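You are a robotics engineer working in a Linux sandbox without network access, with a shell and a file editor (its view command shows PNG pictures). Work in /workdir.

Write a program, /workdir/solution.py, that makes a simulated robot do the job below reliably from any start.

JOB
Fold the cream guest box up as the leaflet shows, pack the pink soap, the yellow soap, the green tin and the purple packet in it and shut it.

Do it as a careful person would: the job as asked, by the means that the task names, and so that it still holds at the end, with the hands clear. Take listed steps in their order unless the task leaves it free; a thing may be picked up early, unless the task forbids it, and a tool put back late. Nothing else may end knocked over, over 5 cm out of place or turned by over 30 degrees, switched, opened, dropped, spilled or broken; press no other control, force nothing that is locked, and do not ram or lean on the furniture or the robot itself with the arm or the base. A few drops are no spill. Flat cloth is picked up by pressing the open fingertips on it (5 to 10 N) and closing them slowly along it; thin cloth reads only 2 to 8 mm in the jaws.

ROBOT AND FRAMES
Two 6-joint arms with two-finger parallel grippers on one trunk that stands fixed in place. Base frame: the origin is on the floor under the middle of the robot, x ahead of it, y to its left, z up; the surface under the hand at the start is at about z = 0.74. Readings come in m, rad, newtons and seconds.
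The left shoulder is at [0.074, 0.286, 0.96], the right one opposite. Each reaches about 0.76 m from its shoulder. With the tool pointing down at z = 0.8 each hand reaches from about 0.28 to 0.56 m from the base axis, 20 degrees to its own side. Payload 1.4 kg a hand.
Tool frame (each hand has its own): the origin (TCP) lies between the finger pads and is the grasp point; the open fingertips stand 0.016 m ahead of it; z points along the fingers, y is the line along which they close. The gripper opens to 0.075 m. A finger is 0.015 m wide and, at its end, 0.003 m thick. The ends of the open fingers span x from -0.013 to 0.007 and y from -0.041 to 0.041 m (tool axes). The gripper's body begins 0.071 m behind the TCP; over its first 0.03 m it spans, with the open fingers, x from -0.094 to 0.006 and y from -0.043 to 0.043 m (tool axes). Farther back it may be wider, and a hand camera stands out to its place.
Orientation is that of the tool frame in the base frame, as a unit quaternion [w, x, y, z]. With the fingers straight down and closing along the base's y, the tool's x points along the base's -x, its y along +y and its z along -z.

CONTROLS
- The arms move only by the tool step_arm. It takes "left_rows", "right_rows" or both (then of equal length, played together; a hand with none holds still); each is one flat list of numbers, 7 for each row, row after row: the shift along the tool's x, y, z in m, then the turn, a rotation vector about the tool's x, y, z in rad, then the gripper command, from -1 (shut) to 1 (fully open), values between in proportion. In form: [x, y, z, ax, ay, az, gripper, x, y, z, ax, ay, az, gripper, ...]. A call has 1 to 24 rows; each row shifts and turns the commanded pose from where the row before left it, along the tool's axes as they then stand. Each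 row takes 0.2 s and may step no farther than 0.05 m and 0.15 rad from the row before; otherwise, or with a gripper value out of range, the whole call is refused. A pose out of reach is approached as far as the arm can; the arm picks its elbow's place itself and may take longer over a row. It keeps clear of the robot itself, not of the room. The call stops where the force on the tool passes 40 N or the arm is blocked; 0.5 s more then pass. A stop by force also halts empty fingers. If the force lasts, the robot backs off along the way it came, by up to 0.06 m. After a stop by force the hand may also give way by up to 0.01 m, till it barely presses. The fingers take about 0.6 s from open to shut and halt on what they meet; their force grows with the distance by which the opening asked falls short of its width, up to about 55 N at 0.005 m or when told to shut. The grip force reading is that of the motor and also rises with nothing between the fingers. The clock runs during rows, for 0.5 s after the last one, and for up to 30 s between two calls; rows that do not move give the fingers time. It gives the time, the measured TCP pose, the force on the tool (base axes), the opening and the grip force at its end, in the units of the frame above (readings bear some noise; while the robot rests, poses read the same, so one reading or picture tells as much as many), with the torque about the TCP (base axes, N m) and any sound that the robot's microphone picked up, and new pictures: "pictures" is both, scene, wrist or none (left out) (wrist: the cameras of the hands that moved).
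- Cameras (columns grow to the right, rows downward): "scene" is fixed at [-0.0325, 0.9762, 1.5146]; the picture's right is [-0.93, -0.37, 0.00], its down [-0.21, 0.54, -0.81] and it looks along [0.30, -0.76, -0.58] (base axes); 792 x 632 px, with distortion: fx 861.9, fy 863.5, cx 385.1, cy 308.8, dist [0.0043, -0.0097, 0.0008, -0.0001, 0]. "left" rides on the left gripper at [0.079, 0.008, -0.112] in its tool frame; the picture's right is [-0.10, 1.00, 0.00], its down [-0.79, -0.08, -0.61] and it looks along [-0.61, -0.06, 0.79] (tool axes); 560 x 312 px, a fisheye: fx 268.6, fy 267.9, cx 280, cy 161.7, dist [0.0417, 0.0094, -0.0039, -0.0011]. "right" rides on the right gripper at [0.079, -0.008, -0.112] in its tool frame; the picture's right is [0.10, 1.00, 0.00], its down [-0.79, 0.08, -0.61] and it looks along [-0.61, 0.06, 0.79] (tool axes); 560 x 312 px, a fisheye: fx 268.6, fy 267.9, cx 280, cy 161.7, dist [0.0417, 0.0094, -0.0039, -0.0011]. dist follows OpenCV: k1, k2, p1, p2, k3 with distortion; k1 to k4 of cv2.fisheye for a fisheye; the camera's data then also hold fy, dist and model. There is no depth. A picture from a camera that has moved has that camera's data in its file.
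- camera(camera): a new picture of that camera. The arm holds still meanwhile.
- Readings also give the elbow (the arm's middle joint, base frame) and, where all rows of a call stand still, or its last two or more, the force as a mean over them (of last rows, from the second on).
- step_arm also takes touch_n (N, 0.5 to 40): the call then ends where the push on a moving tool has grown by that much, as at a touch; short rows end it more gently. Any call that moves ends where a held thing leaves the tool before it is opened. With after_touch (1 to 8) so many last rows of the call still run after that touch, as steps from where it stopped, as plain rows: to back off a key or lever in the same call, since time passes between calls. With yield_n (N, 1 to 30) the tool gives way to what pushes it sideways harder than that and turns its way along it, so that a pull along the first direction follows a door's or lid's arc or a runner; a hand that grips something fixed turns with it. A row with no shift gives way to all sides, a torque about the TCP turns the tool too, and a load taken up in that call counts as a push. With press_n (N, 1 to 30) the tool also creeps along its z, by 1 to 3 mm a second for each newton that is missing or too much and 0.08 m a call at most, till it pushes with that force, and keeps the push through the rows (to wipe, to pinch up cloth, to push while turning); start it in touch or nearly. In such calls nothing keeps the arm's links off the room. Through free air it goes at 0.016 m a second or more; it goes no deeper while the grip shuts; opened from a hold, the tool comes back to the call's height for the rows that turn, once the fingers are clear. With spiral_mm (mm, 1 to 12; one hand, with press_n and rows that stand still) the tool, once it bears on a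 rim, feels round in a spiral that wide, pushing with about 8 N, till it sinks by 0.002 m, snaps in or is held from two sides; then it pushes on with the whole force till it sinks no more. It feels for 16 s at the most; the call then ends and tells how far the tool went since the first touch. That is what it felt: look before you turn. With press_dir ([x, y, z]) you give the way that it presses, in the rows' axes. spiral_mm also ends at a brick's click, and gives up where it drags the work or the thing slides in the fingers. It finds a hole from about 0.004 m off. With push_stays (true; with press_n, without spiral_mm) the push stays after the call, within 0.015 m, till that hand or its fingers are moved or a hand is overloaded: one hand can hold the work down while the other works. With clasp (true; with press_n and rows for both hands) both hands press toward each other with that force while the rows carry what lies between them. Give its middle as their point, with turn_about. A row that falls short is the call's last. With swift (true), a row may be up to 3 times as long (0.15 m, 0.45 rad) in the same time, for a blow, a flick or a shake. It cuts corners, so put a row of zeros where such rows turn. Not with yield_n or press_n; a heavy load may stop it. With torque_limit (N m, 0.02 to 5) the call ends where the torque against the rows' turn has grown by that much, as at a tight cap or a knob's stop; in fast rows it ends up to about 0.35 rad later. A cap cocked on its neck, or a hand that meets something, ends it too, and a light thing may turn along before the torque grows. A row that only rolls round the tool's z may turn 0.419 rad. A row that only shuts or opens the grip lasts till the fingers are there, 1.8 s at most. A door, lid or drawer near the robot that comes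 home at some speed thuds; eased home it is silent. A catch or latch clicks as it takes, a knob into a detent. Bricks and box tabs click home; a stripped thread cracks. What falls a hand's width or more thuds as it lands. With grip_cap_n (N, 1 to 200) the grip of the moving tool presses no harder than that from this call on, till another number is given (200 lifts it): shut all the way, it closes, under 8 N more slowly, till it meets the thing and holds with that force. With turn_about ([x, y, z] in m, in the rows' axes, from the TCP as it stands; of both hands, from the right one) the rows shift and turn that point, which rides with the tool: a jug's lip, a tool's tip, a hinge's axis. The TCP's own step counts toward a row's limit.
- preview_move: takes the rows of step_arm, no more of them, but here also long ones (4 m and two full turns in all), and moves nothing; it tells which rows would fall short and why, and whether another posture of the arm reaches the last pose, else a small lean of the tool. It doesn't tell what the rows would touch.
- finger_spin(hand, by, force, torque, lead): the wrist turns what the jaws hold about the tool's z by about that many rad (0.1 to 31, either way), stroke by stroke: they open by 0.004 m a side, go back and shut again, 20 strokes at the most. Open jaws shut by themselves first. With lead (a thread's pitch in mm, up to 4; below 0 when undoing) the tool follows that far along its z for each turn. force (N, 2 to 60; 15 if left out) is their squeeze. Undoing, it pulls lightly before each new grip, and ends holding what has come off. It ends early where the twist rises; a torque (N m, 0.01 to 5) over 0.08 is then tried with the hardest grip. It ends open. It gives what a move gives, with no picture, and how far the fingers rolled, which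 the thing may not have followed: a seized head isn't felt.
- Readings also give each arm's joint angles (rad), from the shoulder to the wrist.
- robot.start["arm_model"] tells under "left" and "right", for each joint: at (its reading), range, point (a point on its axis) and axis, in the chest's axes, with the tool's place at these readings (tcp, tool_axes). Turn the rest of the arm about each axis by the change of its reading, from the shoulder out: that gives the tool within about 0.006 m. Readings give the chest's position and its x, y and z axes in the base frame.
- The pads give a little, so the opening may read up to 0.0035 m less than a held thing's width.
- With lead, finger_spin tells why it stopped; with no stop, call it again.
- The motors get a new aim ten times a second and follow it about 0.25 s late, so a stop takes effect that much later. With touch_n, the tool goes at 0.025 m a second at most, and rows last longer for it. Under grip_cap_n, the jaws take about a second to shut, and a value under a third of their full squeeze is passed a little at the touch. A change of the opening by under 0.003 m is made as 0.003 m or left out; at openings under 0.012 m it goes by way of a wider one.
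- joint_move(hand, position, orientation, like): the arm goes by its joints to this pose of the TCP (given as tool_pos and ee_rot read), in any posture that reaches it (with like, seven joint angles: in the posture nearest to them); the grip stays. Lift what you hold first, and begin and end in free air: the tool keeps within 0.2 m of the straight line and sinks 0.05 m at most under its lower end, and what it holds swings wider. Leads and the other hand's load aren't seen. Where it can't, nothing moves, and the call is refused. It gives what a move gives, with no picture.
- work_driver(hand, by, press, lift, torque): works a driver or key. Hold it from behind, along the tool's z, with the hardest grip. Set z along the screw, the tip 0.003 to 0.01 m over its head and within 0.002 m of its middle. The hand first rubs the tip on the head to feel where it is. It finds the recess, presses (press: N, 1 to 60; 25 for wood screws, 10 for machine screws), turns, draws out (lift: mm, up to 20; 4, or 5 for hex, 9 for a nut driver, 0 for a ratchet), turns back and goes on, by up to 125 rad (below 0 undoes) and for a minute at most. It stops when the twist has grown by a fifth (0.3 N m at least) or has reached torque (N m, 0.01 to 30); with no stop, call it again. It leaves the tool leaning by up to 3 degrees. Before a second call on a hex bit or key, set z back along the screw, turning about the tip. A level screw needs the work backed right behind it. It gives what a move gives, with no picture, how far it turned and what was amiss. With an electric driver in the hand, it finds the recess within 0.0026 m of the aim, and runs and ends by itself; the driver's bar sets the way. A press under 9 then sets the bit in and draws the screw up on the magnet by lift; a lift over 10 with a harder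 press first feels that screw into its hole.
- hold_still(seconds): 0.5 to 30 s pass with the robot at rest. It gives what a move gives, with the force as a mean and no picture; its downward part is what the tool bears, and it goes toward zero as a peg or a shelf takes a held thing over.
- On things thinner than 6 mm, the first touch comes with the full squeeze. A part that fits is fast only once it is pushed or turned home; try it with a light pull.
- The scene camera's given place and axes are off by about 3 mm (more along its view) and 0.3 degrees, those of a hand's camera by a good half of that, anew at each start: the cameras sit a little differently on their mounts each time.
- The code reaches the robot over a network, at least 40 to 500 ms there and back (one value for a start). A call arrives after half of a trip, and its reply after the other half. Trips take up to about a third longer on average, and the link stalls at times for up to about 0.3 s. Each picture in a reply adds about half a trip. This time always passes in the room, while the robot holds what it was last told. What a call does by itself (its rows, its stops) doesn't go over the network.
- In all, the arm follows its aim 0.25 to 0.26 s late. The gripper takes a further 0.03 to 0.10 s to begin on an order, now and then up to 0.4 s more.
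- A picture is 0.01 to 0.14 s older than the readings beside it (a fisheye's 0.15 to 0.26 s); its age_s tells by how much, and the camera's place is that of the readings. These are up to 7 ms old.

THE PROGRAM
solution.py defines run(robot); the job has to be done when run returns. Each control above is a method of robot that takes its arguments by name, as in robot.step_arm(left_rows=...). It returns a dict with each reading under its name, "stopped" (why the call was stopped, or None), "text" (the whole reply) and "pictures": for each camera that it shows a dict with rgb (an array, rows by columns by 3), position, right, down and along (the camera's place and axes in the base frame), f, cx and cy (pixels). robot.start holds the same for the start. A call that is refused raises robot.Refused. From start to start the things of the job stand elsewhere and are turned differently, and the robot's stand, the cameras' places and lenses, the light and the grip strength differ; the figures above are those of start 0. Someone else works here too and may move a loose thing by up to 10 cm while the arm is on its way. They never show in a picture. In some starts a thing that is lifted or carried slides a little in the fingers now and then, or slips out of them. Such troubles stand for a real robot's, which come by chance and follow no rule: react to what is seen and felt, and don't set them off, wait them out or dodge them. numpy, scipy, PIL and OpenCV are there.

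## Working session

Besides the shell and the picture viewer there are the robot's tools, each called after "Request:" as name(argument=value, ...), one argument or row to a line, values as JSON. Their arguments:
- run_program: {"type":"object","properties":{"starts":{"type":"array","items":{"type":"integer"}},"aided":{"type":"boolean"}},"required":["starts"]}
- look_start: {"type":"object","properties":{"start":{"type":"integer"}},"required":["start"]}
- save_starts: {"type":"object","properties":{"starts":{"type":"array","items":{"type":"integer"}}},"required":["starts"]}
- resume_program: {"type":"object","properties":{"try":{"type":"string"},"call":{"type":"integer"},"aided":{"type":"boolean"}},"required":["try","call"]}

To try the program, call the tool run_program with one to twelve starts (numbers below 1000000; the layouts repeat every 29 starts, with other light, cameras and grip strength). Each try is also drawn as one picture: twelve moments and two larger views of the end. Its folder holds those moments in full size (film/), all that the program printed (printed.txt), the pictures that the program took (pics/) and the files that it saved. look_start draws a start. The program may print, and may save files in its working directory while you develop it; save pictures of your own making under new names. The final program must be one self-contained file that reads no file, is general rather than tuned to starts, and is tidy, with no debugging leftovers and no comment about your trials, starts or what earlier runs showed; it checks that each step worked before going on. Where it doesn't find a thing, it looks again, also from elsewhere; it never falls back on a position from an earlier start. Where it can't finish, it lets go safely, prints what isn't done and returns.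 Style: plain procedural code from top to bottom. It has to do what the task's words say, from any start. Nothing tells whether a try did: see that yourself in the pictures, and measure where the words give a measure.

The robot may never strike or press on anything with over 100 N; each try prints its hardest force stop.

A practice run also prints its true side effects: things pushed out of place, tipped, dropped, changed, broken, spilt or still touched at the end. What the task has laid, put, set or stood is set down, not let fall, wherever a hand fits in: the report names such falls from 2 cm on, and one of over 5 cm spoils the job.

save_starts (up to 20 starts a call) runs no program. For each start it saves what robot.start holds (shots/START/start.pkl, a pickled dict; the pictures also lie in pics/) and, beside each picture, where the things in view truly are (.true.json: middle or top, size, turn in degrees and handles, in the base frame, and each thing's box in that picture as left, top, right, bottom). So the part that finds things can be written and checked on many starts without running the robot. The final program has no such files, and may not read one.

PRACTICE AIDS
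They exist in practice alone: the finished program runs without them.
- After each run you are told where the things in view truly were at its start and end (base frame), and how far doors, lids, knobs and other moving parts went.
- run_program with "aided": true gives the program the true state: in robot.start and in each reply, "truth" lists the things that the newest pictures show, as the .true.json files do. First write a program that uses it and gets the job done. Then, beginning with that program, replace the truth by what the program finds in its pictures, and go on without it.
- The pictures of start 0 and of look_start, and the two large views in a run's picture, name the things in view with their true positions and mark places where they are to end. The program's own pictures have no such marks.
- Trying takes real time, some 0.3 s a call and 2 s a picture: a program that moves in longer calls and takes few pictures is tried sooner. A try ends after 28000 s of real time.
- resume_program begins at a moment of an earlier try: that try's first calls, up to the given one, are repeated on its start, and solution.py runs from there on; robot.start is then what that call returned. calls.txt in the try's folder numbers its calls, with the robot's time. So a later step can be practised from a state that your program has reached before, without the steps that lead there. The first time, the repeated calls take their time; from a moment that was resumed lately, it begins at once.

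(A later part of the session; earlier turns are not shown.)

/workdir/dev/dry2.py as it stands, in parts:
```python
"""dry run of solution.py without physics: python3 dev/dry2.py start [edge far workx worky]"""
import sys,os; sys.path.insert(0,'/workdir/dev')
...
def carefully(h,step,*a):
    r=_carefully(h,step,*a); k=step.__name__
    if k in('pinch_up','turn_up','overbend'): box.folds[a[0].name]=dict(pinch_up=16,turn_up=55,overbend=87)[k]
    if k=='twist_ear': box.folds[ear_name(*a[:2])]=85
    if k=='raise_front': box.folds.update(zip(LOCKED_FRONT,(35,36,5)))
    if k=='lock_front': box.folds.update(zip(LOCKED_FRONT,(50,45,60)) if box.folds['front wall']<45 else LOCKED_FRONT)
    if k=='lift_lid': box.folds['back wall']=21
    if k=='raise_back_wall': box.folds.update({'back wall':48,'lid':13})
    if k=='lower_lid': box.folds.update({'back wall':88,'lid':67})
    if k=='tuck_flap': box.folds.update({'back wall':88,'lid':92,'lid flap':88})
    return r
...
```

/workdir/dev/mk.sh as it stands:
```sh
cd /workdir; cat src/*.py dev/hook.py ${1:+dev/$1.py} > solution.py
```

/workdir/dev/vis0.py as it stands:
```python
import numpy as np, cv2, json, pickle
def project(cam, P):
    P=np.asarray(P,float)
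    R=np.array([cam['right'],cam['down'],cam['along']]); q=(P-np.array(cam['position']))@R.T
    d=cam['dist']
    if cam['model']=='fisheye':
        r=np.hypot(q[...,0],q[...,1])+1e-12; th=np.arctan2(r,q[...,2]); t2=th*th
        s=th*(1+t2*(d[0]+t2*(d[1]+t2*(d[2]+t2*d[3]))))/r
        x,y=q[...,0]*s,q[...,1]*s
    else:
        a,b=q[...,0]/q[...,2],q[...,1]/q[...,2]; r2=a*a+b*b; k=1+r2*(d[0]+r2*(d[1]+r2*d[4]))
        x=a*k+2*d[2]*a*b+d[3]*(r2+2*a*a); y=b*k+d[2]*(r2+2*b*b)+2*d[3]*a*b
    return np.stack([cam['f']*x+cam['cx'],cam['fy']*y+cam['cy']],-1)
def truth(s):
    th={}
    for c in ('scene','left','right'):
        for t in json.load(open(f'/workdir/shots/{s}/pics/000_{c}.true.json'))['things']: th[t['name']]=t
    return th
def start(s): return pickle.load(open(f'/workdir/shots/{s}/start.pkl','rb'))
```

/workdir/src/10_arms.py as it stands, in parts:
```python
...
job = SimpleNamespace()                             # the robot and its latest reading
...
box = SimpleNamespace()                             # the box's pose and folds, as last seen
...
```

```bash
cd /workdir && cat src/20_move.py src/70_fold.py
```

```text
# ---------------------------------------------------------------------------------- moving

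FINGERTIP = np.array([2.0, 0, 16])
NO_PUSH = (0, 0, 0)
WAIT = {}


def to(p=None, R=None, gap=None, push=None):
    """A waypoint in the box frame: fingertip, attitude, opening, force to exert. What is left out stays."""
    values = dict(p=p, R=R, gap=gap, push=push)
    return {name: np.array(value, float) for name, value in values.items() if value is not None}


def take_reading(reply):
    job.reading = reply
    job.clicks += reply['text'].partition('heard:')[2].count('click')


def hold_still(seconds):
    take_reading(job.robot.hold_still(seconds=seconds))


def read_pose(hand):
    w, x, y, z = job.reading[hand + '_ee_rot']
    return 1e3 * np.array(job.reading[hand + '_tool_pos']) - TABLE, Rotation.from_quat([x, y, z, w]).as_matrix()


def read_gap(hand):
    return 1e3 * job.reading[hand + '_gripper_width']


def link_angles(hand, p, R):
    """The angles of the links while the motors read this tool pose."""
    near = np.array(job.reading[hand + '_joint angles'])[JOINTS]
    return inverse(arms[hand].nominal, p, R, near)[0] + arms[hand].give


def sag(chain, q):
    """How far the arm's own weight turns each link beyond its motor."""
    _, R, points, axes = forward(chain, q)
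    centres = np.array([(points[1] + points[2]) / 2, (points[2] + points[3]) / 2, points[3], points[4],
                        points[5] + 30 * R[:, 2]])
    lever = np.array([LINK_WEIGHT[max(j - 1, 0):] @ (centres[max(j - 1, 0):] - points[j]) for j in range(6)])
    return FLEX * (lever[:, 0] * axes[:, 1] - lever[:, 1] * axes[:, 0])


def set_up(robot):
    job.robot, job.reading, job.clicks = robot, robot.start, 0
    box.pose, box.folds = np.zeros(3), dict.fromkeys(PANELS, 0.0)
    room.scene_camera, room.things, room.far_side = {}, {}, np.full(len(CELL_Y), CELL_X[-1])
    for hand, arm in arms.items():
        arm.nominal = arm.chain = nominal_chain(robot.start, hand)
        arm.errors, arm.give, arm.heading = np.zeros(17), np.zeros(6), np.zeros(6)
        p, R = arm.command = read_pose(hand)
        arm.give = sag(arm.nominal, link_angles(hand, p, R))
        arm.q = link_angles(hand, p, R)
        arm.gap, arm.push, arm.finger, arm.pinning = read_gap(hand), np.zeros(3), 0, None
        arm.squeeze = arm.astray = False
        camera = camera_of(robot.start['pictures'][hand])
        arm.mount = R.T @ (camera['p'] - p), R.T @ camera['R']


def from_box(points, pose):
    return np.asarray(points) @ rot_z(pose[2]).T + [pose[0], pose[1], 0]


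def into_box(points, pose):
    return (np.asarray(points) - [pose[0], pose[1], 0]) @ rot_z(pose[2])


def guided_point(hand, gap):
    """The point that waypoints lead: between the fingertips, or the tip of finger -1 or 1."""
    return FINGERTIP + [0, arms[hand].finger * gap / 2, 0]


def tip_at(hand, q, gap):
    p, R = forward(arms[hand].chain, q)[:2]
    return into_box(p + R @ guided_point(hand, gap), box.pose), rot_z(-box.pose[2]) @ R


def aimed_tip(hand):
    return tip_at(hand, arms[hand].q, arms[hand].gap)


def measured_tip(hand):
    return tip_at(hand, link_angles(hand, *read_pose(hand)), read_gap(hand))[0]


def posture(hand, p, R, gap, near, pose):
    """Joint angles and their margin for a waypoint, with the box at this pose."""
    R = rot_z(pose[2]) @ R
    return inverse(arms[hand].chain, from_box(p, pose) - R @ guided_point(hand, gap), R, near)


def best_posture(hand, p, R, gap, pose):
    tries = [posture(hand, p, R, gap, MID_POSTURE + [0, 0, 0, 0, 0, roll], pose) for roll in (-1.2, 1.2)]
    return max(tries, key=lambda found: found[1])


def can_hold(hand, p, R, pose):
    """Whether the arm reaches a waypoint with ease, clear of its shelf and of what stands behind the box."""
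    arm = arms[hand]
    q, margin = best_posture(hand, p, R, 30, pose)
    if margin < 0.1:
        return False
    as_read, truly = (np.vstack(arm_parts(chain, q, 30)[:-1]) for chain in (arm.nominal, arm.chain))
    return (shelf_clearance(as_read) > 22 and shelf_clearance(truly) > 6
            and (truly @ [1, 0, -0.5, 1] < np.interp(truly[:, 1], CELL_Y, room.far_side)).all())


def grip_value(hand):
    return -1.0 if arms[hand].squeeze else float(np.clip(arms[hand].gap / 37.5 - 1, -1, 1))


def motor_row(hand, p, R, gap, push):
    """What to tell the motors so that the soft arm reaches a waypoint and pushes as asked."""
    arm = arms[hand]
    q, margin = posture(hand, p, R, gap, arm.q, box.pose)
    if margin < -0.2:
        raise InterruptedError('out of reach')
    arm.heading = np.clip(arm.heading + (q - arm.q) / 0.004, -1, 1)
    arm.q, arm.gap, arm.push = q, float(gap), push
    _, _, points, axes = forward(arm.chain, q)
    torque = np.cross(axes, from_box(p, box.pose) - points) @ (rot_z(box.pose[2]) @ push)
    arm.give = sag(arm.nominal, q) - FLEX * torque - PLAY * arm.heading
    motors = q - arm.give + torque / STIFFNESS + LAG * arm.heading
    aim = forward(arm.nominal, np.clip(motors, *(arm.nominal['limits'] + [0.07, -0.07]).T))
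    return aim[0], aim[1], grip_value(hand)


def rows_needed(start, end, speed, turn):
    change = (end['push'] - start['push']) @ start['R']
    angle = np.degrees(np.linalg.norm(rotation_vector(start['R'].T @ end['R'])))
    return int(np.ceil(max(1, np.linalg.norm(end['p'] - start['p']) / speed,
                           angle / turn + 0.6 * np.linalg.norm(change[:2]),
                           np.linalg.norm(change / [2.5, 2.5, 6]))))


def plan_rows(paths, speed, turn):
    now = {hand: to(*aimed_tip(hand), arms[hand].gap, arms[hand].push) for hand in paths}
    rows = {hand: [] for hand in paths}
    for k in range(max(map(len, paths.values()))):
        goal = {hand: {**now[hand], **path[min(k, len(path) - 1)]} for hand, path in paths.items()}
        count = max(rows_needed(now[hand], goal[hand], speed, turn) for hand in paths)
        for hand in paths:
            start, end = now[hand], goal[hand]
            twist = rotation_vector(start['R'].T @ end['R'])
            for s in np.arange(1, count + 1) / count:
                p, gap, push = (start[name] * (1 - s) + end[name] * s for name in ('p', 'gap', 'push'))
                rows[hand].append(motor_row(hand, p, start['R'] @ rotation(twist * s), gap, push))
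        now = goal
    return list(zip(*rows.values()))


def play_rows(hands, rows, options):
    """Send one call's worth of rows and return how many of them are done."""
    numbers = {hand + '_rows': [] for hand in hands}
    sources, done = [], 0
    while len(sources) < 24 and done < len(rows):
        steps = []
        for hand, (p, R, _) in zip(hands, rows[done]):
            p0, R0 = arms[hand].command
            steps.append(np.r_[R0.T @ (p - p0), rotation_vector(R0.T @ R)])
        excess = max(1, *[max(np.linalg.norm(s[:3]) / 49, np.linalg.norm(s[3:]) / 0.149) for s in steps])
        for hand, step, row in zip(hands, np.array(steps) / excess, rows[done]):
            p0, R0 = arms[hand].command
            arms[hand].command = p0 + R0 @ step[:3], R0 @ rotation(step[3:])
            numbers[hand + '_rows'] += [*map(float, step[:3] / 1e3), *map(float, step[3:]), row[2]]
        sources.append(done)
        done += excess == 1
    take_reading(job.robot.step_arm(**numbers, **options))
    text = job.reading['text']
    for hand in hands:
        arms[hand].astray |= f'{hand} hand out of reach' in text
    stop = job.reading['stopped']
    if stop and 'left the tool' in text:    # as card does all the time, while it folds
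        if 'stopped in row ' in text:
            done = max(1, sources[int(text.split('stopped in row ')[1].split()[0]) - 1])
        take_up_after_stop({hand: row[:2] for hand, row in zip(hands, rows[min(done, len(rows) - 1)])})
    elif stop:
        take_up_after_stop({hand: read_pose(hand) for hand in hands})
        raise InterruptedError(stop.split(';')[0])
    return done


def set_command(hand, pose):
    """Tell the robot outright which pose the motors are to aim at; tell whether it took the order."""
    x, y, z, w = Rotation.from_matrix(pose[1]).as_quat()
    try:
        take_reading(job.robot.joint_move(hand=hand, position=((pose[0] + TABLE) / 1e3).tolist(),
                                          orientation=[w, x, y, z], like=list(job.reading[hand + '_joint angles'])))
    except job.robot.Refused:
        arms[hand].astray = True
        return False
    arms[hand].astray = bool(job.reading['stopped'])
    arms[hand].command = read_pose(hand) if arms[hand].astray else pose
    return not arms[hand].astray


def take_up_after_stop(moving):
    """A stop makes both hands slack: give the resting one its command again, and the moving ones these poses."""
    poses = {**{hand: arms[hand].command for hand in HANDS if hand not in moving}, **moving}
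    for _ in range(3):
        for hand in HANDS:
            arms[hand].command = read_pose(hand)
        if all([set_command(hand, pose) for hand, pose in poses.items()]):
            return


def start_afresh(hand):
    """Plan from where the hand really is."""
    arm = arms[hand]
    arm.q, arm.gap, arm.push = link_angles(hand, *read_pose(hand)), read_gap(hand), np.zeros(3)


def move_together(paths, speed=36, turn=7.5, **options):
    """Lead hands through their waypoints, by speed and turn a row. A stop raises InterruptedError."""
    try:
        rows = plan_rows(paths, speed, turn)
        while rows:
            rows = rows[play_rows(list(paths), rows, options):]
    except InterruptedError:
        for hand in paths:
            start_afresh(hand)
        raise


def move(hand, *path, **options):
    move_together({hand: path}, **options)


def rise(hand, height):
    x, y, z = aimed_tip(hand)[0]
    if z < height - 1:
        move(hand, to(push=NO_PUSH), to([x, y, height]))


def catch_up(hand, tolerance):
    """Friction leaves the hand short of its aim: lead it on, level, till it is there."""
    goal = aimed_tip(hand)[0]
    for _ in range(3):
        missing = (goal - measured_tip(hand)) * [1, 1, 0]
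        if np.linalg.norm(missing) < tolerance:
            return
        move(hand, to(aimed_tip(hand)[0] + missing), WAIT, speed=10)


def travel(hand, p, R, gap):
    """Go straight to a waypoint in free air, rolling the wrist the way that its range allows."""
    drift = abs(link_angles(hand, *read_pose(hand)) - arms[hand].q).max()
    if (arms[hand].astray or drift > 0.025) and set_command(hand, read_pose(hand)):
        start_afresh(hand)
    start, q_start = aimed_tip(hand)[0], arms[hand].q
    q_end = best_posture(hand, p, R, gap, box.pose)[0]
    between = [to(start * (1 - s) + np.array(p) * s, tip_at(hand, q_start * (1 - s) + q_end * s, gap)[1], gap)
               for s in (0.25, 0.5, 0.75)]
    move(hand, *between, to(p, R, gap))


def let_go(hand):
    """Stop pushing, open a little and draw the fingers back along their length."""
    arms[hand].finger, arms[hand].squeeze = 0, False
    for _ in range(3):
        p, R = aimed_tip(hand)
        try:
            return move(hand, to(push=NO_PUSH), to(gap=min(75, read_gap(hand) + 14)), WAIT, WAIT, to(p - 50 * R[:, 2]),
                        speed=12, grip_cap_n=200)
        except InterruptedError as reason:
            print(f'the {hand} hand is caught: {reason}')


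def carefully(hand, step, *details):
    """Carry out a step; if the hand is stopped on the way, take it back so that the step can be tried again."""
    try:
        step(*details)
    except InterruptedError as reason:
        print(f'{step.__name__} was stopped: {reason}')
        let_go(hand)
        return False
    return True


# ---------------------------------------------------------------------------------- sides and ears

def pin_front(sign):
    """Hold the flat front down with the right hand, away from the side that the left hand works on."""
    if sign < 0:
        pin('right', (70, -138, CARD), attitude(15, 48, -85), 14)
    else:
        pin('right', (-28, -138, CARD), attitude(-15, 45, -105), 14)


def twist_ear(sign, end, top):
    """Grip an ear from above and swing it inward about its upright hinge."""
    def held(fold, flip, above=0, off=0):
        along = np.array([-sign, end, 0]) * np.r_[cos_sin(fold)[::-1], 0]
        inward = np.array([-sign, -end, 0]) * np.r_[cos_sin(fold), 0]
        p = np.array([86.5 * sign, 63 * end, 21.5 + 1.5 * flip + above]) + (39 + 3 * flip - 2 * end) * along
        return to(p - off * inward, np.c_[flip * along, np.cross([0, 0, -1], flip * along), [0, 0, -1]])

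    def ease(flip):
        way = [held(fold, flip) for fold in np.linspace(start, top, 7)]
        q, least = best_posture('left', way[0]['p'], way[0]['R'], 10, box.pose)
        for point in way:
            q, margin = posture('left', point['p'], point['R'], 10, q, box.pose)
            least = min(least, margin)
        return least

    arms['left'].finger = 0
    name = ear_name(sign, end)
    start = max(8, box.folds[name])
    splay = 38 * cos_sin(box.folds[SIDE[sign] + ' side'])[0] * cos_sin(start)[0] + 0.6 * (start - box.folds[name])
    flip = max((-1, 1), key=ease)
    travel('left', **held(start, flip, 46, splay / 2), gap=abs(splay) + 24)
    move('left', held(start, flip, 31, splay / 2), WAIT, held(start, flip, off=splay / 2), WAIT,
         {**held(start, flip), **to(gap=8)}, WAIT, to(gap=0), WAIT, WAIT, WAIT, speed=12)
    check_grip('left', name)
    move('left', *[held(fold, flip) for fold in np.linspace(start, top, 11)[1:]], WAIT)
    hold_still(10)
    move('left', *[held(fold, flip) for fold in np.linspace(top, 85, 5)[1:]], to(gap=18), WAIT, WAIT,
         held(85, flip, 50))


def ear_name(sign, end):
    return SIDE[sign] + (' front ear' if end < 0 else ' back ear')


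def look_at_ears(sign, *choices):
    look_from('left', (50 * sign - 10, 0, 100), attitude(0), *choices)


def fold_ear(sign, end):
    name = ear_name(sign, end)
    for top in (147, 152, 156):
        check_pin()
        carefully('left', twist_ear, sign, end, top)
        look_at_ears(sign, any_fold(name, -40, 130))
        if box.folds[name] > 77:
            return
    raise RuntimeError(f'the {name} does not stay in')


def fold_sides_and_ears(first):
    signs = [int(np.sign(first.hinge[0])), -int(np.sign(first.hinge[0]))]
    stand_up(first)
    for sign in signs:
        bring_to_work_place(14)
        pin_front(sign)
        if sign == signs[1]:
            stand_up(side_flap(sign))
        set_upright(side_flap(sign), (84.5, 95), SIDE_STAGES, 14)
        if sign == signs[0]:
            unpin('right')
    for sign in signs[::-1]:
        if sign == signs[0]:
            bring_to_work_place(28)
            pin_front(sign)
        look_at_ears(sign, *[any_fold(ear_name(sign, end), -50, 30) for end in SIDE])
        for end in (-sign, sign):
            fold_ear(sign, end)
        unpin('right')


# ---------------------------------------------------------------------------------- the front wall

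FRONT_X = -10       # where the right hand works on the front, between the tabs
FRONT_VIEW = (-45, -126, 125), attitude(43, 30, 223)
LOCKED_FRONT = {'front wall': 89.0, 'wall top': 88.0, 'inner wall': 91.0}
FRONT_STATES = [LOCKED_FRONT] + [{'front wall': float(wall), 'wall top': min(0.9 * rest, 26 + 0.2 * rest),
                                  'inner wall': max(0.1 * rest, 0.8 * rest - 26)}
                                 for wall in range(0, 58, 3) for rest in range(wall // 3, 70 + wall, 4)]


def from_front(lean, pitch=20):
    """The right hand's attitude for work on the front: it leans toward -y and toward the robot."""
    return rot_x(lean) @ rot_y(-pitch) @ attitude(0)


def on_inner_wall(wall, top, inner, radius, off=0):
    """A point of the inner wall for these folds of front wall, wall top and inner wall."""
    total = wall + top + inner
    y, z = ([66.5, HALF] + 39.1 * cos_sin(wall) + 6.8 * cos_sin(wall + top) + radius * cos_sin(total)
            + off * cos_sin(total - 90))
    return np.array([0, -y, z])


def lift_front_edge():
    for _ in range(6):
        look_at_flap(FRONT_FLAP, -4, 50)
        if box.folds['wall top'] + box.folds['inner wall'] > 8:
            return
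        carefully('left', pinch_up, FRONT_FLAP)
        box.folds['inner wall'] = 3.0
    raise RuntimeError('the front edge did not come up')


def raise_front():
    """Grip the inner wall, crease the wall top, and draw the front wall up behind it."""
    def rolled(total):
        return to(on_inner_wall(0, total - 14, 14, radius), from_front(90 - total), push=(0, 1, 0))

    def drawn(wall, total, force):
        return to(on_inner_wall(wall, (total - wall) / 2, (total - wall) / 2, radius), from_front(90 - total),
                  push=np.r_[0, force * cos_sin(wall)[::-1]])

    flap = flap_of('inner wall', (0, -105.6), -90, 0, FRONT_FLAP.length)
    radius = scoop('right', flap, box.folds['wall top'] + box.folds['inner wall'], 40, from_front(40)) - 6.8
    arms['right'].squeeze = True
    move('right', rolled(55), rolled(74), WAIT)
    move('right', rolled(100), WAIT)
    move('right', drawn(0, 98, 0), drawn(15, 96, 6), drawn(30, 94, 6), drawn(50, 92, 5), drawn(70, 90, 4),
         drawn(84, 88, 4), WAIT)
    move('right', drawn(65, 90, 2), drawn(42, 90, 0))
    arms['right'].squeeze = False
    move('right', to(gap=20), WAIT, WAIT, to(on_inner_wall(42, 24, 24, 55)))


def push_front_by_inner_wall(wall, top, inner):
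    """Push the front wall upright with the back of the inner finger, so that the inner wall tips over the ears."""
    def pushing(folds, force, off=HALF):
        return to(on_inner_wall(*folds, 32, off) + [FRONT_X, 0, 0], push=np.r_[0, force * cos_sin(sum(folds))[::-1]])

    arms['right'].finger = -FRONT_FLAP.outer_finger
    travel('right', on_inner_wall(wall, top, inner, 55, 12) + [FRONT_X, 0, 0], from_front(32), 42)
    move('right', pushing((wall, top, inner), 0, off=12))
    move('right', pushing((wall, top, inner), 0), pushing((65, 52, 10), 1), pushing((77, 66, 13), 2.5),
         to((FRONT_X, -33, 44), from_front(30), 44, (0, -0.5, -5.5)), WAIT, speed=10)


def push_front_by_its_face(wall):
    """Where the inner wall is creased already, the outer finger pushes the front up and the inner one it down."""
    def pushing(fold, force, off=HALF):
        y, z = [66.5, HALF] + 24 * cos_sin(fold) + off * cos_sin(fold - 90)
        return to((FRONT_X, -y, z), push=(0, force, 0))

    arms['right'].finger = FRONT_FLAP.outer_finger
    before = pushing(wall, 0, off=12)
    travel('right', before['p'] - 80 * from_front(42)[:, 2], from_front(42), 72)
    move('right', before, pushing(wall, 0), pushing(70, 2), pushing(84, 4), WAIT, speed=12)
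    move('right', to(gap=56), to(gap=40), to((FRONT_X, -68, 24), from_front(20), 38), WAIT,
         to((FRONT_X, -68, 21), from_front(0), 32, (0, 2.5, -3)), to((FRONT_X, -68, 12), gap=29), WAIT, speed=5, turn=5)


def press_inner_wall_down():
    """Bear on the inner wall ever harder, till its crease gives and the finger drops to the base."""
    for height in range(37, -20, -7):
        goal = measured_tip('right')[2] - 5
        if goal < 14:
            return
        inside = np.sqrt(max(0, 32 ** 2 - (43 - goal) ** 2))
        try:
            move('right', to((FRONT_X, inside - 61, height), from_front(np.clip(1.3 * (goal - 22), 0, 30)),
                             inside + 12, (0, -2 - (43 - goal) / 12, -7)))
        except InterruptedError:
            break
    if measured_tip('right')[2] > 24:
        raise InterruptedError('the inner wall did not go down')


def astride(gap, height, force=0):
    """The right fingers on both sides of the front wall, the outer one against it."""
    return to((FRONT_X, max(gap, 9) / 2 - 68, height), from_front(0.35 * max(0, gap - 12)), gap, (0, 0, -force))


def slide_tabs_in():
    """Grip the double wall lightly and slide down it, so that the inner pad takes the inner wall along."""
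    move('right', astride(14, 18), WAIT, speed=5)
    arms['right'].squeeze = True
    move('right', astride(9, 18), *[WAIT] * 7, grip_cap_n=11)
    move('right', astride(9, 12, 8), WAIT, speed=3)
    move('right', astride(9, 6, 15), WAIT, WAIT, speed=3)
    arms['right'].squeeze = False
    move('right', to(gap=14, push=(0, 0, -8)), WAIT, WAIT, to(push=NO_PUSH), grip_cap_n=200)


def press_wall_top():
    travel('right', (FRONT_X, -62, 60), from_front(0), 0)
    move('right', WAIT, to((FRONT_X, -62, 43)), to(push=(0, 1, -18)), WAIT, WAIT, speed=5)
    move('right', to(push=NO_PUSH), to((FRONT_X, -63, 85)), speed=20)


def lock_front():
    """Fold the inner wall down inside, close the fingers on the double wall and get its tabs into the slots."""
    wall, top, inner = (box.folds[name] for name in LOCKED_FRONT)
    if top + inner > 75:
        push_front_by_its_face(wall)
    else:
        push_front_by_inner_wall(wall, top, inner)
        press_inner_wall_down()
    arms['right'].finger = 0
    for gap, height in ((32, 14), (25, 12), (19, 11), (14, 10)):
        move('right', astride(gap, height, 5), WAIT, WAIT)
        if read_gap('right') > gap + 7:
            raise InterruptedError('the double wall did not close')
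    for _ in range(2):
        if not job.clicks:
            slide_tabs_in()
    move('right', to(gap=24, push=NO_PUSH), WAIT, WAIT)
    move('right', to((FRONT_X, -63, 62)), speed=20)
    press_wall_top()


def fold_front():
    bring_to_work_place(22)
    watch_box()
    lift_front_edge()
    pin('left', (-24, 24, CARD), attitude(0, 27, 90), 24)
    job.clicks = 0
    for _ in range(8):
        look_from('right', *FRONT_VIEW, FRONT_STATES)
        check_pin()
        wall = box.folds['front wall']
        carefully('right', raise_front if wall < 15 else lock_front if wall < 78 else press_wall_top)
        if job.clicks:
            box.folds.update(LOCKED_FRONT)
            box.folds.update({f'{side} {part}': 89.0 for side in SIDE.values() for part in ('side', 'front ear')})
            unpin('left')
            return
    raise RuntimeError('the tabs of the front wall did not lock')


# ---------------------------------------------------------------------------------- the lid

def on_lid(wall, total, radius, off=0, x=0):
    """A point of the lid, or off its inner face, for a fold of the back wall and a total of wall and lid."""
    return np.r_[x, [66.5, HALF] + 39.1 * cos_sin(wall) + radius * cos_sin(total) + off * cos_sin(total + 90)]


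def lid_push(total, force):
    return np.r_[0, force * cos_sin(total + 90)]


def lid_states(walls, lids):
    return [{'back wall': wall, 'lid': lid} for wall in np.arange(*walls, 5.0) for lid in np.arange(*lids, 1.5)]


def lid_total():
    return box.folds['back wall'] + box.folds['lid']


def lift_lid():
    """Lift the lid off the table by a wing, which turns in a light grip."""
    def lifted(wall, force):
        return to(on_lid(wall, wall + 4 * force, 72.4, 12, 82.1), attitude(-90, 6 + 0.2 * wall, -90),
                  push=lid_push(wall, force))

    arms['left'].finger = 0
    x = 82.1 + 15 * cos_sin(box.folds['right lid wing'])[0]
    travel('left', (x, 172, 62), attitude(-90, 6, -90), 28)
    move('left', WAIT, to((x, 178, 12)), to((82.1, 178, 13), gap=8), WAIT, to(gap=0), WAIT, WAIT, WAIT, speed=12)
    check_grip('left', 'right lid wing')
    move('left', *[lifted(wall, 2) for wall in (15, 30, 45, 55)], WAIT, grip_cap_n=15)
    move('left', lifted(42, 0.8), lifted(28, 0), to(gap=20), WAIT, WAIT, to(on_lid(28, 28, 72, 60, 82)),
         grip_cap_n=200)


def raise_back_wall():
    """Push the lid up from behind till the back wall stands, and let the crease set."""
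    def pushed(total):
        return to(on_lid(90, total, 98, -HALF, 30) + [0, 4, 0], push=lid_push(total, 2))

    def top_edge(wall, lid):
        return on_lid(wall, wall + lid, 124.5, x=30)

    arms['left'].finger = 0
    wall, lid = box.folds['back wall'], box.folds['lid']
    travel('left', top_edge(wall, lid) + [0, 30, 60], attitude(90, 10, 90), 0)
    move('left', to(top_edge(wall, lid) + [0, 25, -22]), WAIT)
    move('left', *[to(top_edge(wall + (90 - wall) * s, lid + 8 * s) + [0, 2, -25], push=(0, -min(1.2, 2.4 * s), 0))
                   for s in np.linspace(0, 1, 6)], WAIT, speed=15)
    move('left', pushed(106), WAIT, pushed(116), WAIT, speed=10)
    hold_still(8)
    move('left', *[to(on_lid(fold, fold + 15, 98, x=30), push=NO_PUSH) for fold in (80, 60, 45)],
         to(top_edge(45, 15) + [0, 30, 40]), speed=15)


def fold_lid():
    look_from('left', (0, 130, 90), attitude(45))
    bring_to_work_place(28)
    pin('right', (10, 22, CARD), attitude(-25, 38, -110), 18)
    for sign in SIDE:
        stand_up(wing_flap(sign))
        set_upright(wing_flap(sign), (90, 108), WING_STAGES, 10)
    stand_up(LID_FLAP)
    for _ in range(5):
        step = lift_lid if lid_total() < 12 else raise_back_wall
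        check_pin()
        carefully('left', step)
        rise('left', 130 if step is lift_lid else 190)
        look('left', lid_states((0, 70), (-4, 32)))
        if lid_total() > 45:
            return
    raise RuntimeError('the back wall did not come up')
```

```bash
cd /workdir && cat dev/hook.py dev/dry_pack.py dev/sum.sh dev/fl.sh dev/x5.py
```

```text
# ======================= practice hooks (not part of the final program) =======================
import pickle, sys, time, os, traceback
np.set_printoptions(precision=1, suppress=True, linewidth=200)
D = dict(T={}, old={}, gauge=None, n=0, fresh=set())
SHORT = {'left side': 'LS', 'right side': 'RS', 'left front ear': 'lfe', 'right front ear': 'rfe', 'left back ear': 'lbe', 'right back ear': 'rbe', 'front wall': 'FW', 'wall top': 'WT', 'inner wall': 'IW', 'back wall': 'BW', 'lid': 'LID', 'left lid wing': 'lw', 'right lid wing': 'rw', 'lid flap': 'fl'}
def log(*a):
    with open('log.txt', 'a') as f: f.write(' '.join(map(str, (f"{job.reading['time_s']:.0f}",) + a)) + '\n')
def print(*a): log('PRINT', *a)
def note(r):
    for t in r.get('truth', []): n = t['name'].replace('cream guest box ', ''); D['T'][n] = t; D['fresh'].add(n)
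def fmt(v, n=0): return ','.join(f'{x:.{n}f}' for x in v)
def true_pose():
    b = D['T'].get('cream guest box')
    if not b: return None
    t = np.r_[np.array(b['centre'][:2]) * 1e3, b['yaw']]
    if D['gauge'] is None: return t
    e0, t0 = D['gauge']; return np.r_[from_box(into_box([t[0], t[1], 0], t0), e0)[:2], t[2] - t0[2] + e0[2]]
def pose_err():
    t = true_pose()
    return np.zeros(3) if t is None else np.r_[into_box([t[0], t[1], 0], box.pose)[:2], wrapped(t[2] - box.pose[2])]
def changed():
    out = []
    for k, v in SHORT.items():
        if k in D['T'] and abs(D['T'][k]['now'] - D['old'].get(k, 0)) > 1.4: D['old'][k] = D['T'][k]['now']; out.append(f"{v}={D['old'][k]:.0f}")
    return ' '.join(out)
class Spy:
    def __init__(s, r): s.r = r; s.start = r.start; s.Refused = getattr(r, 'Refused', KeyError); s.calls = 0; note(r.start)
    def __getattr__(s, name):
        def call(**k):
            try: r = getattr(s.r, name)(**k)
            except s.Refused as e: log('   !! refused', name, str(e)[:150]); raise
            note(r); s.calls += 1
            if name in ('step_arm', 'joint_move'):
                extra = [l.replace('out of reach, approached as far as the arm can', 'OOR')[:160] for l in r['text'].split('\n') if l and not l.startswith(('time_s', 'left_', 'right_', 'chest', 'stops so')) and 'joints allow' not in l]
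                if extra: log('   !!', name[0], [e.replace('; the commanded pose is now the measured one', '') for e in extra])
            return r
        return call
_move_together = move_together
def move_together(paths, **k):
    _move_together(paths, **k)
    f = sys._getframe(1)
    if f.f_code.co_name == 'move': f = f.f_back
    if f.f_code.co_name in ('travel', 'rise'):
        for h in paths:
            with open('track.txt', 'a') as o: o.write(f"{h[0] == 'r':d} " + ' '.join(f'{x:.4f}' for x in np.r_[job.reading['time_s'], arms[h].q, arms[h].heading, link_angles(h, *read_pose(h)) - arms[h].q]) + '\n')
        return
    e = pose_err(); r = job.reading
    log('.', f.f_code.co_name[:9], *[f"{h[0]}:{fmt(measured_tip(h), 1)} F{fmt(np.array(r[h + '_wrist_force']) @ rot_z(box.pose[2]))} g{read_gap(h):.1f}/{r[h + '_gripper_force']:.0f}" for h in paths], 'box' + fmt(e) if abs(e).max() > 2 else '', changed())
_take_view = take_view; VIEWS = []
def take_view(c):
    v = _take_view(c); VIEWS.append({k: x for k, x in v.items() if k != 'edges'}); del VIEWS[:-4]; return v
_fit_box = fit_box
def fit_box(*a):
    r = _fit_box(*a); D['q'] = D.get('q', '') + f'{r.found:.0f}/{r.share:.2f}/{min(r.lead, 99):.0f} '; return r
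_look = look
def look(hand, *choices):
    loose = [k for s in choices for k in s[0]]
    before = box.pose.copy(), dict(box.folds); D['fresh'] = set(); D['q'] = ''
    try: _look(hand, *choices)
    finally:
        D['n'] += 1; T = {k: D['T'][k]['now'] for k in SHORT if k in D['fresh']}
        pickle.dump(dict(views=VIEWS[-3:], before=before, loose=choices, after=(box.pose, box.folds), true=(true_pose(), T), known={k: D['T'][k]['now'] for k in SHORT if k in D['T']}), open(f"look{D['n']:02d}.pkl", 'wb'))
        log(f"LOOK{D['n']}", fmt(box.pose), 'e' + fmt(pose_err(), 1), D['q'], *[f"{SHORT[k]}={box.folds[k]:.0f}" + (f"({T[k]:.0f})" if k in T else '') for k in SHORT if k in loose or k in T and abs(T[k] - box.folds[k]) > 5])
_fit_arm = fit_arm
def fit_arm(h, s):
    r = _fit_arm(h, s); D['cal' + h] = f"{h[0]} n{len(s)} res{r:.2f}"; return r
_calibrate = calibrate
def calibrate(n):
    _calibrate(n); D['gauge'] = None; t = true_pose()
    if t is not None: D['gauge'] = box.pose.copy(), t
    log('CAL', D.get('calleft'), D.get('calright'), *[fmt(arms[h].errors[11:14], 1) for h in HANDS])
_survey_table = survey_table
def survey_table():
    _survey_table(); pickle.dump((VIEWS, box.pose, room.clearance), open('survey.pkl', 'wb')); log('SURVEY', room.near_edge, room.far_side.min())
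_choose_first_side = choose_first_side
def choose_first_side():
    r = _choose_first_side(); log('PLAN', fmt(box.pose), '->', fmt(r[0]), r[1].name, r[1].heading, 'work', fmt(room.work_place)); return r
_find_in_view = find_in_view
def find_in_view(v, name):
    r = _find_in_view(v, name); t = D['T'].get(name); D['m'] = D.get('m', 0) + 1; e = ''
    if t and r and D['gauge']: e = 'e' + fmt(from_box(into_box(np.array(t['centre']) * 1e3 - TABLE, D['gauge'][1]), D['gauge'][0]) - r[0] * [1, 1, 0]) + f" yaw{r[1]}({t['yaw']:.0f}) tilt{t.get('tilt')}"
    pickle.dump(({k: x for k, x in v.items() if k != 'edges'}, name, r, t), open(f"find{D['m']:02d}.pkl", 'wb'))
    log(f"FIND{D['m']}", name[:4], r and fmt(into_box(r[0], box.pose)[:2]), e); return r
def mark(name):
    pickle.dump((arms, box, room, D, {k: v for k, v in vars(job).items() if k not in ('robot', 'reading')}), open(f'state_{name}.pkl', 'wb')); log('MARK', name, 'call', job.robot.calls)
def restore(folder, name):
    a, b, r, d, j = pickle.load(open(f'/workdir/runs/{folder}/state_{name}.pkl', 'rb'))
    for h in HANDS: vars(arms[h]).update(vars(a[h]))
    vars(box).update(vars(b)); vars(room).update(vars(r)); D.update(d); vars(job).update(j)
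    job.robot.calls = int([l for l in open(f'/workdir/runs/{folder}/log.txt') if f'MARK {name} ' in l][0].split()[-1])
def _marked(f):
    def g(*a): mark(f.__name__); return f(*a)
    g.__name__ = f.__name__
    return g
for _n in ('fold_sides_and_ears', 'fold_front', 'fold_lid', 'pack_things', 'shut_lid', 'lock_front', 'tuck_flap'):
    if _n in globals(): globals()[_n] = _marked(globals()[_n])
def prepare(robot):
    if robot.start.get('time_s', 1) == 0 and 'arm_model' in robot.start: return set_up(robot)
    job.robot, job.reading = robot, robot.start
    if 'left_tool_pos' not in robot.start: job.reading = robot.hold_still(seconds=.5)
_run = globals().get('run')
def run(robot):
    robot = Spy(robot)
    try:
        if "main" in globals() and robot.start.get('time_s', 1) != 0: prepare(robot); main()
        else: _run(robot)
    except Exception: log('ERR', repr(sys.exc_info()[1]), [(f.name, f.lineno) for f in traceback.extract_tb(sys.exc_info()[2])][::-1])
    log('END cpu', round(time.process_time()), changed())
def auto_restore():
    import glob
    best = []
    for f in glob.glob('/workdir/runs/*/log.txt'):
        if f.split('/')[-2] < '067' or os.path.dirname(f) == os.getcwd(): continue
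        seen = set()
        for l in open(f).readlines()[::-1]:
            w = l.split()
            if len(w) > 2 and w[1] == 'MARK' and w[2] not in seen:
                seen.add(w[2]); p = os.path.dirname(f) + f'/state_{w[2]}.pkl'
                if abs(float(w[0]) - job.robot.start['time_s']) < 25 and os.path.exists(p):
                    a = pickle.load(open(p, 'rb'))[0]
                    best.append((abs(float(w[0]) - job.robot.start['time_s']) + sum(np.linalg.norm(a[h].command[0] - read_pose(h)[0]) for h in HANDS) / 20, f.split('/')[-2], w[2], int(w[-1])))
    _, folder, name, calls = min(best); restore(folder, name); job.robot.calls = calls; log('RESUMED', folder, name); return name
def take_view(c): return dict(fisheye=False)
def find_in_view(v,name):
    t=TR[name]; HELD[0]=40; return room.things.get(name,np.r_[np.array(t['centre'][:2])*1e3,25]),t['yaw']%180
_sl=shut_lid
def shut_lid(): HELD[0]=0; _sl()
for d in runs/$1_*; do echo "== ${d#runs/} $(grep MARK $d/log.txt | awk '{printf "%s@%s/%s ", substr($3,1,6),$1,$5}')"; grep -E 'PRINT|ERR|refused' $d/log.txt | sed 's/PRINT //; s/ was stopped//; s/not between the fingers/nbf/; s/folding the box, //; s/packing it, //' | cut -c1-${2:-110} | uniq -c -f1 | tail -n ${3:-8}; done
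#!/bin/sh
# sh dev/fl.sh folder from-pattern lines width : compact log
awk -v p="$2" '$0 ~ p {g=1} g' runs/$1/log.txt | sed 's/the force on the tool passed its limit at/FORCE/; s/(the readings are from after the stop)//; s/the arm would meet the other arm/MEET/; s/the held thing left the tool/LEFT/; s/[lr][fb]e=[0-9]* *//g; s/[LR]S=[0-9]* *//g; s/stopped in row/row/' | cut -c1-${4:-130} | head -${3:-40}
def main():
    step = auto_restore(); job.clicks = getattr(job, 'clicks', 0)
    if step == 'fold_front': fold_front(); hold_still(20); log('FINAL', changed(), job.clicks)
    elif step == 'lock_front': carefully('right', lock_front); hold_still(20); log('FINAL', changed(), job.clicks)
    else: shut_lid(); print('done'); clear_hands()
```

```bash
cd /workdir && export OMP_NUM_THREADS=1 OPENBLAS_NUM_THREADS=1 && python3 - <<'E'
s=open('dev/dry2.py').read()
s=s.replace("    if k=='lift_lid'","    if k=='lock_front' and box.folds['front wall']>80: job.clicks=1\n    if k=='lift_lid'")
open('dev/dry2.py','w').write(s)
E
sh dev/mk.sh x5; time python3 dev/dry2.py 0 | tail -30
```

```text
cal 3 4
35 PLAN 377,99,-10 -> 405,130,-10 left side -90 work 370,145,0
53 PLAN 405,130,-10 -> 405,130,-10 left side -90 work 370,145,0
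1340 PRINT the box is folded, packed and shut
cal 7 10 looks 58 LS:27.0/36 LS:9.375/10 RS:9.0/36 RS:8.75/10 lw:18.0/36 rw:18.0/36
real	0m15.353s
user	0m14.930s
sys	0m0.076s
```

Request:
run_program(
  starts=[116,118,121,122,124,128,130,131,132,135,136,139],
  aided=true,
)

```text
start 116: the program ran to its end; ended at 1161 s after 713 calls; force stops 0; side effects: none; picture: runs/069_start116/film.png
truly, at the start (base frame, m): cream guest box middle [0.377, 0.099, 0.741], turned -10.0 degrees; pink soap middle [0.31, -0.202, 0.756], turned -114.0 degrees; cream guest box inside top [0.377, 0.101, 0.743], turned -10.0 degrees; yellow soap middle [0.277, -0.279, 0.756], turned -114.0 degrees; green tin middle [0.38, -0.232, 0.755], turned -114.0 degrees; purple packet middle [0.346, -0.309, 0.756], turned -114.0 degrees; cream guest box left front ear middle [0.257, 0.032, 0.741], turned to -0.0 degrees (shut 90.0, open 0.0); cream guest box left side middle [0.272, 0.118, 0.741], turned to 0.0 degrees (shut 90.0, open 0.0); cream guest box front wall middle [0.362, 0.014, 0.741], turned to -0.0 degrees (shut 90.0, open 0.0); cream guest box wall top middle [0.358, -0.008, 0.741], turned to -0.0 degrees (shut 90.0, open 0.0); cream guest box inner wall middle [0.354, -0.03, 0.741], turned to 0.0 degrees (shut 90.0, open 0.0); cherry wood tray middle [0.328, -0.256, 0.746], turned -114.0 degrees; cream guest box left back ear middle [0.287, 0.202, 0.741], turned to 0.0 degrees (shut 90.0, open 0.0); cream guest box back wall middle [0.392, 0.184, 0.741], turned to -0.0 degrees (shut 90.0, open 0.0); cream guest box right front ear middle [0.466, -0.005, 0.741], turned to -0.0 degrees (shut 90.0, open 0.0); cream guest box right side middle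 [0.481, 0.081, 0.741], turned to 0.0 degrees (shut 90.0, open 0.0)
truly, at the end (base frame, m): cream guest box middle [0.376, 0.08, 0.741], turned -6.0 degrees; cream guest box inside top [0.376, 0.081, 0.743], turned -6.0 degrees; cherry wood tray middle [0.328, -0.256, 0.746], turned -114.0 degrees; cream guest box wall top middle [0.369, 0.016, 0.78], turned to 91.5 degrees (shut 90.0, open 0.0); cream guest box front wall middle [0.369, 0.013, 0.761], turned to 89.2 degrees (shut 90.0, open 0.0); cream guest box left front ear middle [0.307, 0.023, 0.761], turned to 89.5 degrees (shut 90.0, open 0.0); cream guest box inner wall middle [0.37, 0.02, 0.761], turned to 87.4 degrees (shut 90.0, open 0.0); cream guest box back wall middle [0.382, 0.147, 0.761], turned to 87.0 degrees (shut 90.0, open 0.0); cream guest box left lid wing middle [0.295, 0.093, 0.763], turned to 92.4 degrees (shut 90.0, open 0.0); cream guest box left side middle [0.289, 0.088, 0.761], turned to 89.7 degrees (shut 90.0, open 0.0); cream guest box lid middle [0.376, 0.087, 0.777], turned to 96.0 degrees (shut 90.0, open 0.0); cream guest box right side middle [0.462, 0.071, 0.761], turned to 89.7 degrees (shut 90.0, open 0.0)
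truly, parts that move: cream guest box left front ear turns from 90 (shut) to 0 (open) degrees: -0 at the start, -13.7 to 147.3 on the way, 89.5 at the end; cream guest box left side turns from 90 (shut) to 0 (open) degrees: 0 at the start, 0 to 142.7 on the way, 89.7 at the end; cream guest box front wall turns from 90 (shut) to 0 (open) degrees: -0 at the start, -1.8 to 90.6 on the way, 89.2 at the end; cream guest box wall top turns from 90 (shut) to 0 (open) degrees: -0 at the start, -0.1 to 98 on the way, 91.5 at the end; cream guest box inner wall turns from 90 (shut) to 0 (open) degrees: 0 at the start, -0.2 to 109.6 on the way, 87.4 at the end; cream guest box left back ear turns from 90 (shut) to 0 (open) degrees: 0 at the start, -14 to 146.1 on the way, 89.4 at the end; cream guest box back wall turns from 90 (shut) to 0 (open) degrees: -0 at the start, -0.3 to 90.7 on the way, 87 at the end; cream guest box right front ear turns from 90 (shut) to 0 (open) degrees: -0 at the start, -27.8 to 146.7 on the way, 89.5 at the end

start 118: the program ran to its end; ended at 1333 s after 777 calls; force stops 0; side effects: none; picture: runs/069_start118/film.png
truly, at the start (base frame, m): cream guest box middle [0.524, 0.194, 0.741], turned -13.0 degrees; pink soap middle [0.401, -0.181, 0.756], turned -3.0 degrees; cream guest box inside top [0.525, 0.195, 0.743], turned -13.0 degrees; yellow soap middle [0.485, -0.185, 0.756], turned -3.0 degrees; green tin middle [0.404, -0.106, 0.755], turned -3.0 degrees; purple packet middle [0.488, -0.109, 0.756], turned -3.0 degrees; cherry wood tray middle [0.444, -0.145, 0.746], turned -3.0 degrees; cream guest box left front ear middle [0.402, 0.131, 0.741], turned to -0.0 degrees (shut 90.0, open 0.0);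 cream guest box left side middle [0.421, 0.217, 0.741], turned to 0.0 degrees (shut 90.0, open 0.0); cream guest box inner wall middle [0.496, 0.065, 0.741], turned to 0.0 degrees (shut 90.0, open 0.0); cream guest box wall top middle [0.501, 0.087, 0.741], turned to -0.0 degrees (shut 90.0, open 0.0); cream guest box front wall middle [0.506, 0.109, 0.741], turned to -0.0 degrees (shut 90.0, open 0.0); cream guest box left back ear middle [0.44, 0.3, 0.741], turned to 0.0 degrees (shut 90.0, open 0.0); cream guest box back wall middle [0.543, 0.278, 0.741], turned to -0.0 degrees (shut 90.0, open 0.0); cream guest box right front ear middle [0.609, 0.085, 0.741], turned to -0.0 degrees (shut 90.0, open 0.0); cream guest box left lid wing middle [0.467, 0.38, 0.741], turned to 0.0 degrees (shut 90.0, open 0.0)
truly, at the end (base frame, m): cream guest box middle [0.388, 0.092, 0.741], turned 0.0 degrees; cream guest box inside top [0.388, 0.094, 0.743], turned 0.0 degrees; cherry wood tray middle [0.444, -0.145, 0.746], turned -3.0 degrees; cream guest box back wall middle [0.388, 0.16, 0.761], turned to 87.0 degrees (shut 90.0, open 0.0); cream guest box wall top middle [0.388, 0.029, 0.781], turned to 88.3 degrees (shut 90.0, open 0.0); cream guest box left front ear middle [0.326, 0.029, 0.761], turned to 89.5 degrees (shut 90.0, open 0.0); cream guest box front wall middle [0.388, 0.026, 0.761], turned to 89.2 degrees (shut 90.0, open 0.0); cream guest box inner wall middle [0.388, 0.033, 0.762], turned to 90.8 degrees (shut 90.0, open 0.0); cream guest box left lid wing middle [0.306, 0.098, 0.763], turned to 88.7 degrees (shut 90.0, open 0.0); cream guest box lid middle [0.388, 0.099, 0.777], turned to 96.1 degrees (shut 90.0, open 0.0); cream guest box left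 side middle [0.302, 0.092, 0.761], turned to 89.7 degrees (shut 90.0, open 0.0); muddy handkerchief middle [0.147, -0.582, 0.761], its own corners [[0.267, -0.502, 0.761], [0.074, -0.462, 0.761], [0.033, -0.657, 0.761], [0.226, -0.697, 0.761]], 100% lying open; cream guest box right side middle [0.475, 0.092, 0.761], turned to 89.7 degrees (shut 90.0, open 0.0); damp guest towel middle [0.502, -0.622, 0.775], its own corners [[0.593, -0.591, 0.763], [0.494, -0.536, 0.763], [0.344, -0.714, 0.763], [0.599, -0.728, 0.764]], 49% lying open
truly, parts that move: cream guest box left front ear turns from 90 (shut) to 0 (open) degrees: -0 at the start, -27.1 to 147.3 on the way, 89.5 at the end; cream guest box left side turns from 90 (shut) to 0 (open) degrees: 0 at the start, 0 to 147.5 on the way, 89.7 at the end; cream guest box inner wall turns from 90 (shut) to 0 (open) degrees: 0 at the start, -5.1 to 109.7 on the way, 90.8 at the end; cream guest box wall top turns from 90 (shut) to 0 (open) degrees: -0 at the start, -0.1 to 98.2 on the way, 88.3 at the end; cream guest box front wall turns from 90 (shut) to 0 (open) degrees: -0 at the start, -1.9 to 89.9 on the way, 89.2 at the end; cream guest box left back ear turns from 90 (shut) to 0 (open) degrees: 0 at the start, -27.7 to 146.5 on the way, 89.4 at the end; cream guest box back wall turns from 90 (shut) to 0 (open) degrees: -0 at the start, -0.2 to 90.7 on the way, 87 at the end; cream guest box right front ear turns from 90 (shut) to 0 (open) degrees: -0 at the start, -23.7 to 147.1 on the way, 89.5 at the end

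start 121: the program ran to its end; ended at 1510 s after 818 calls; force stops 0; side effects: none; picture: runs/069_start121/film.png
truly, at the start (base frame, m): cream guest box middle [0.485, 0.198, 0.741], turned -7.0 degrees; pink soap middle [0.438, -0.264, 0.756], turned 48.0 degrees; cream guest box inside top [0.485, 0.199, 0.743], turned -7.0 degrees; yellow soap middle [0.494, -0.202, 0.756], turned 48.0 degrees; green tin middle [0.381, -0.213, 0.755], turned 48.0 degrees; purple packet middle [0.438, -0.151, 0.756], turned 48.0 degrees; muddy handkerchief middle [0.147, -0.582, 0.761], its own corners [[0.267, -0.502, 0.761], [0.074, -0.462, 0.761], [0.033, -0.657, 0.761], [0.226, -0.697, 0.761]], 100% lying open; cream guest box left front ear middle [0.368, 0.124, 0.741], turned to -0.0 degrees (shut 90.0, open 0.0); cream guest box left side middle [0.379, 0.211, 0.741], turned to 0.0 degrees (shut 90.0, open 0.0); cream guest box inner wall middle [0.468, 0.067, 0.741], turned to 0.0 degrees (shut 90.0, open 0.0); cream guest box wall top middle [0.471, 0.089, 0.741], turned to -0.0 degrees (shut 90.0, open 0.0); cream guest box front wall middle [0.474, 0.112, 0.741], turned to -0.0 degrees (shut 90.0, open 0.0); cream guest box left back ear middle [0.39, 0.296, 0.741], turned to 0.0 degrees (shut 90.0, open 0.0); damp guest towel middle [0.502, -0.622, 0.775], its own corners [[0.593, -0.591, 0.763], [0.494, -0.536, 0.763], [0.344, -0.714, 0.763], [0.599, -0.728, 0.764]], 49% lying open; cream guest box back wall middle [0.495, 0.283, 0.741], turned to -0.0 degrees (shut 90.0, open 0.0); cream guest box right front ear middle [0.579, 0.098, 0.741], turned to -0.0 degrees (shut 90.0, open 0.0)
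truly, at the end (base frame, m): cream guest box middle [0.378, 0.085, 0.741], turned -1.0 degrees; cream guest box inside top [0.378, 0.087, 0.743], turned -1.0 degrees; cherry wood tray middle [0.438, -0.208, 0.746], turned 48.0 degrees; cream guest box wall top middle [0.377, 0.022, 0.781], turned to 84.1 degrees (shut 90.0, open 0.0); cream guest box left front ear middle [0.315, 0.023, 0.761], turned to 89.5 degrees (shut 90.0, open 0.0); cream guest box front wall middle [0.377, 0.019, 0.761], turned to 89.2 degrees (shut 90.0, open 0.0); cream guest box back wall middle [0.379, 0.153, 0.761], turned to 87.0 degrees (shut 90.0, open 0.0); cream guest box inner wall middle [0.377, 0.026, 0.762], turned to 94.9 degrees (shut 90.0, open 0.0); cream guest box left lid wing middle [0.297, 0.092, 0.763], turned to 92.9 degrees (shut 90.0, open 0.0); cream guest box lid middle [0.378, 0.092, 0.777], turned to 96.0 degrees (shut 90.0, open 0.0); cream guest box left side middle [0.291, 0.087, 0.761], turned to 89.6 degrees (shut 90.0, open 0.0); muddy handkerchief middle [0.147, -0.582, 0.761], its own corners [[0.267, -0.502, 0.761], [0.074, -0.462, 0.761], [0.033, -0.657, 0.761], [0.226, -0.697, 0.761]], 100% lying open; cream guest box right side middle [0.465, 0.084, 0.761], turned to 89.6 degrees (shut 90.0, open 0.0); damp guest towel middle [0.502, -0.622, 0.775], its own corners [[0.593, -0.591, 0.763], [0.494, -0.536, 0.763], [0.344, -0.714, 0.763], [0.599, -0.728, 0.764]], 49% lying open
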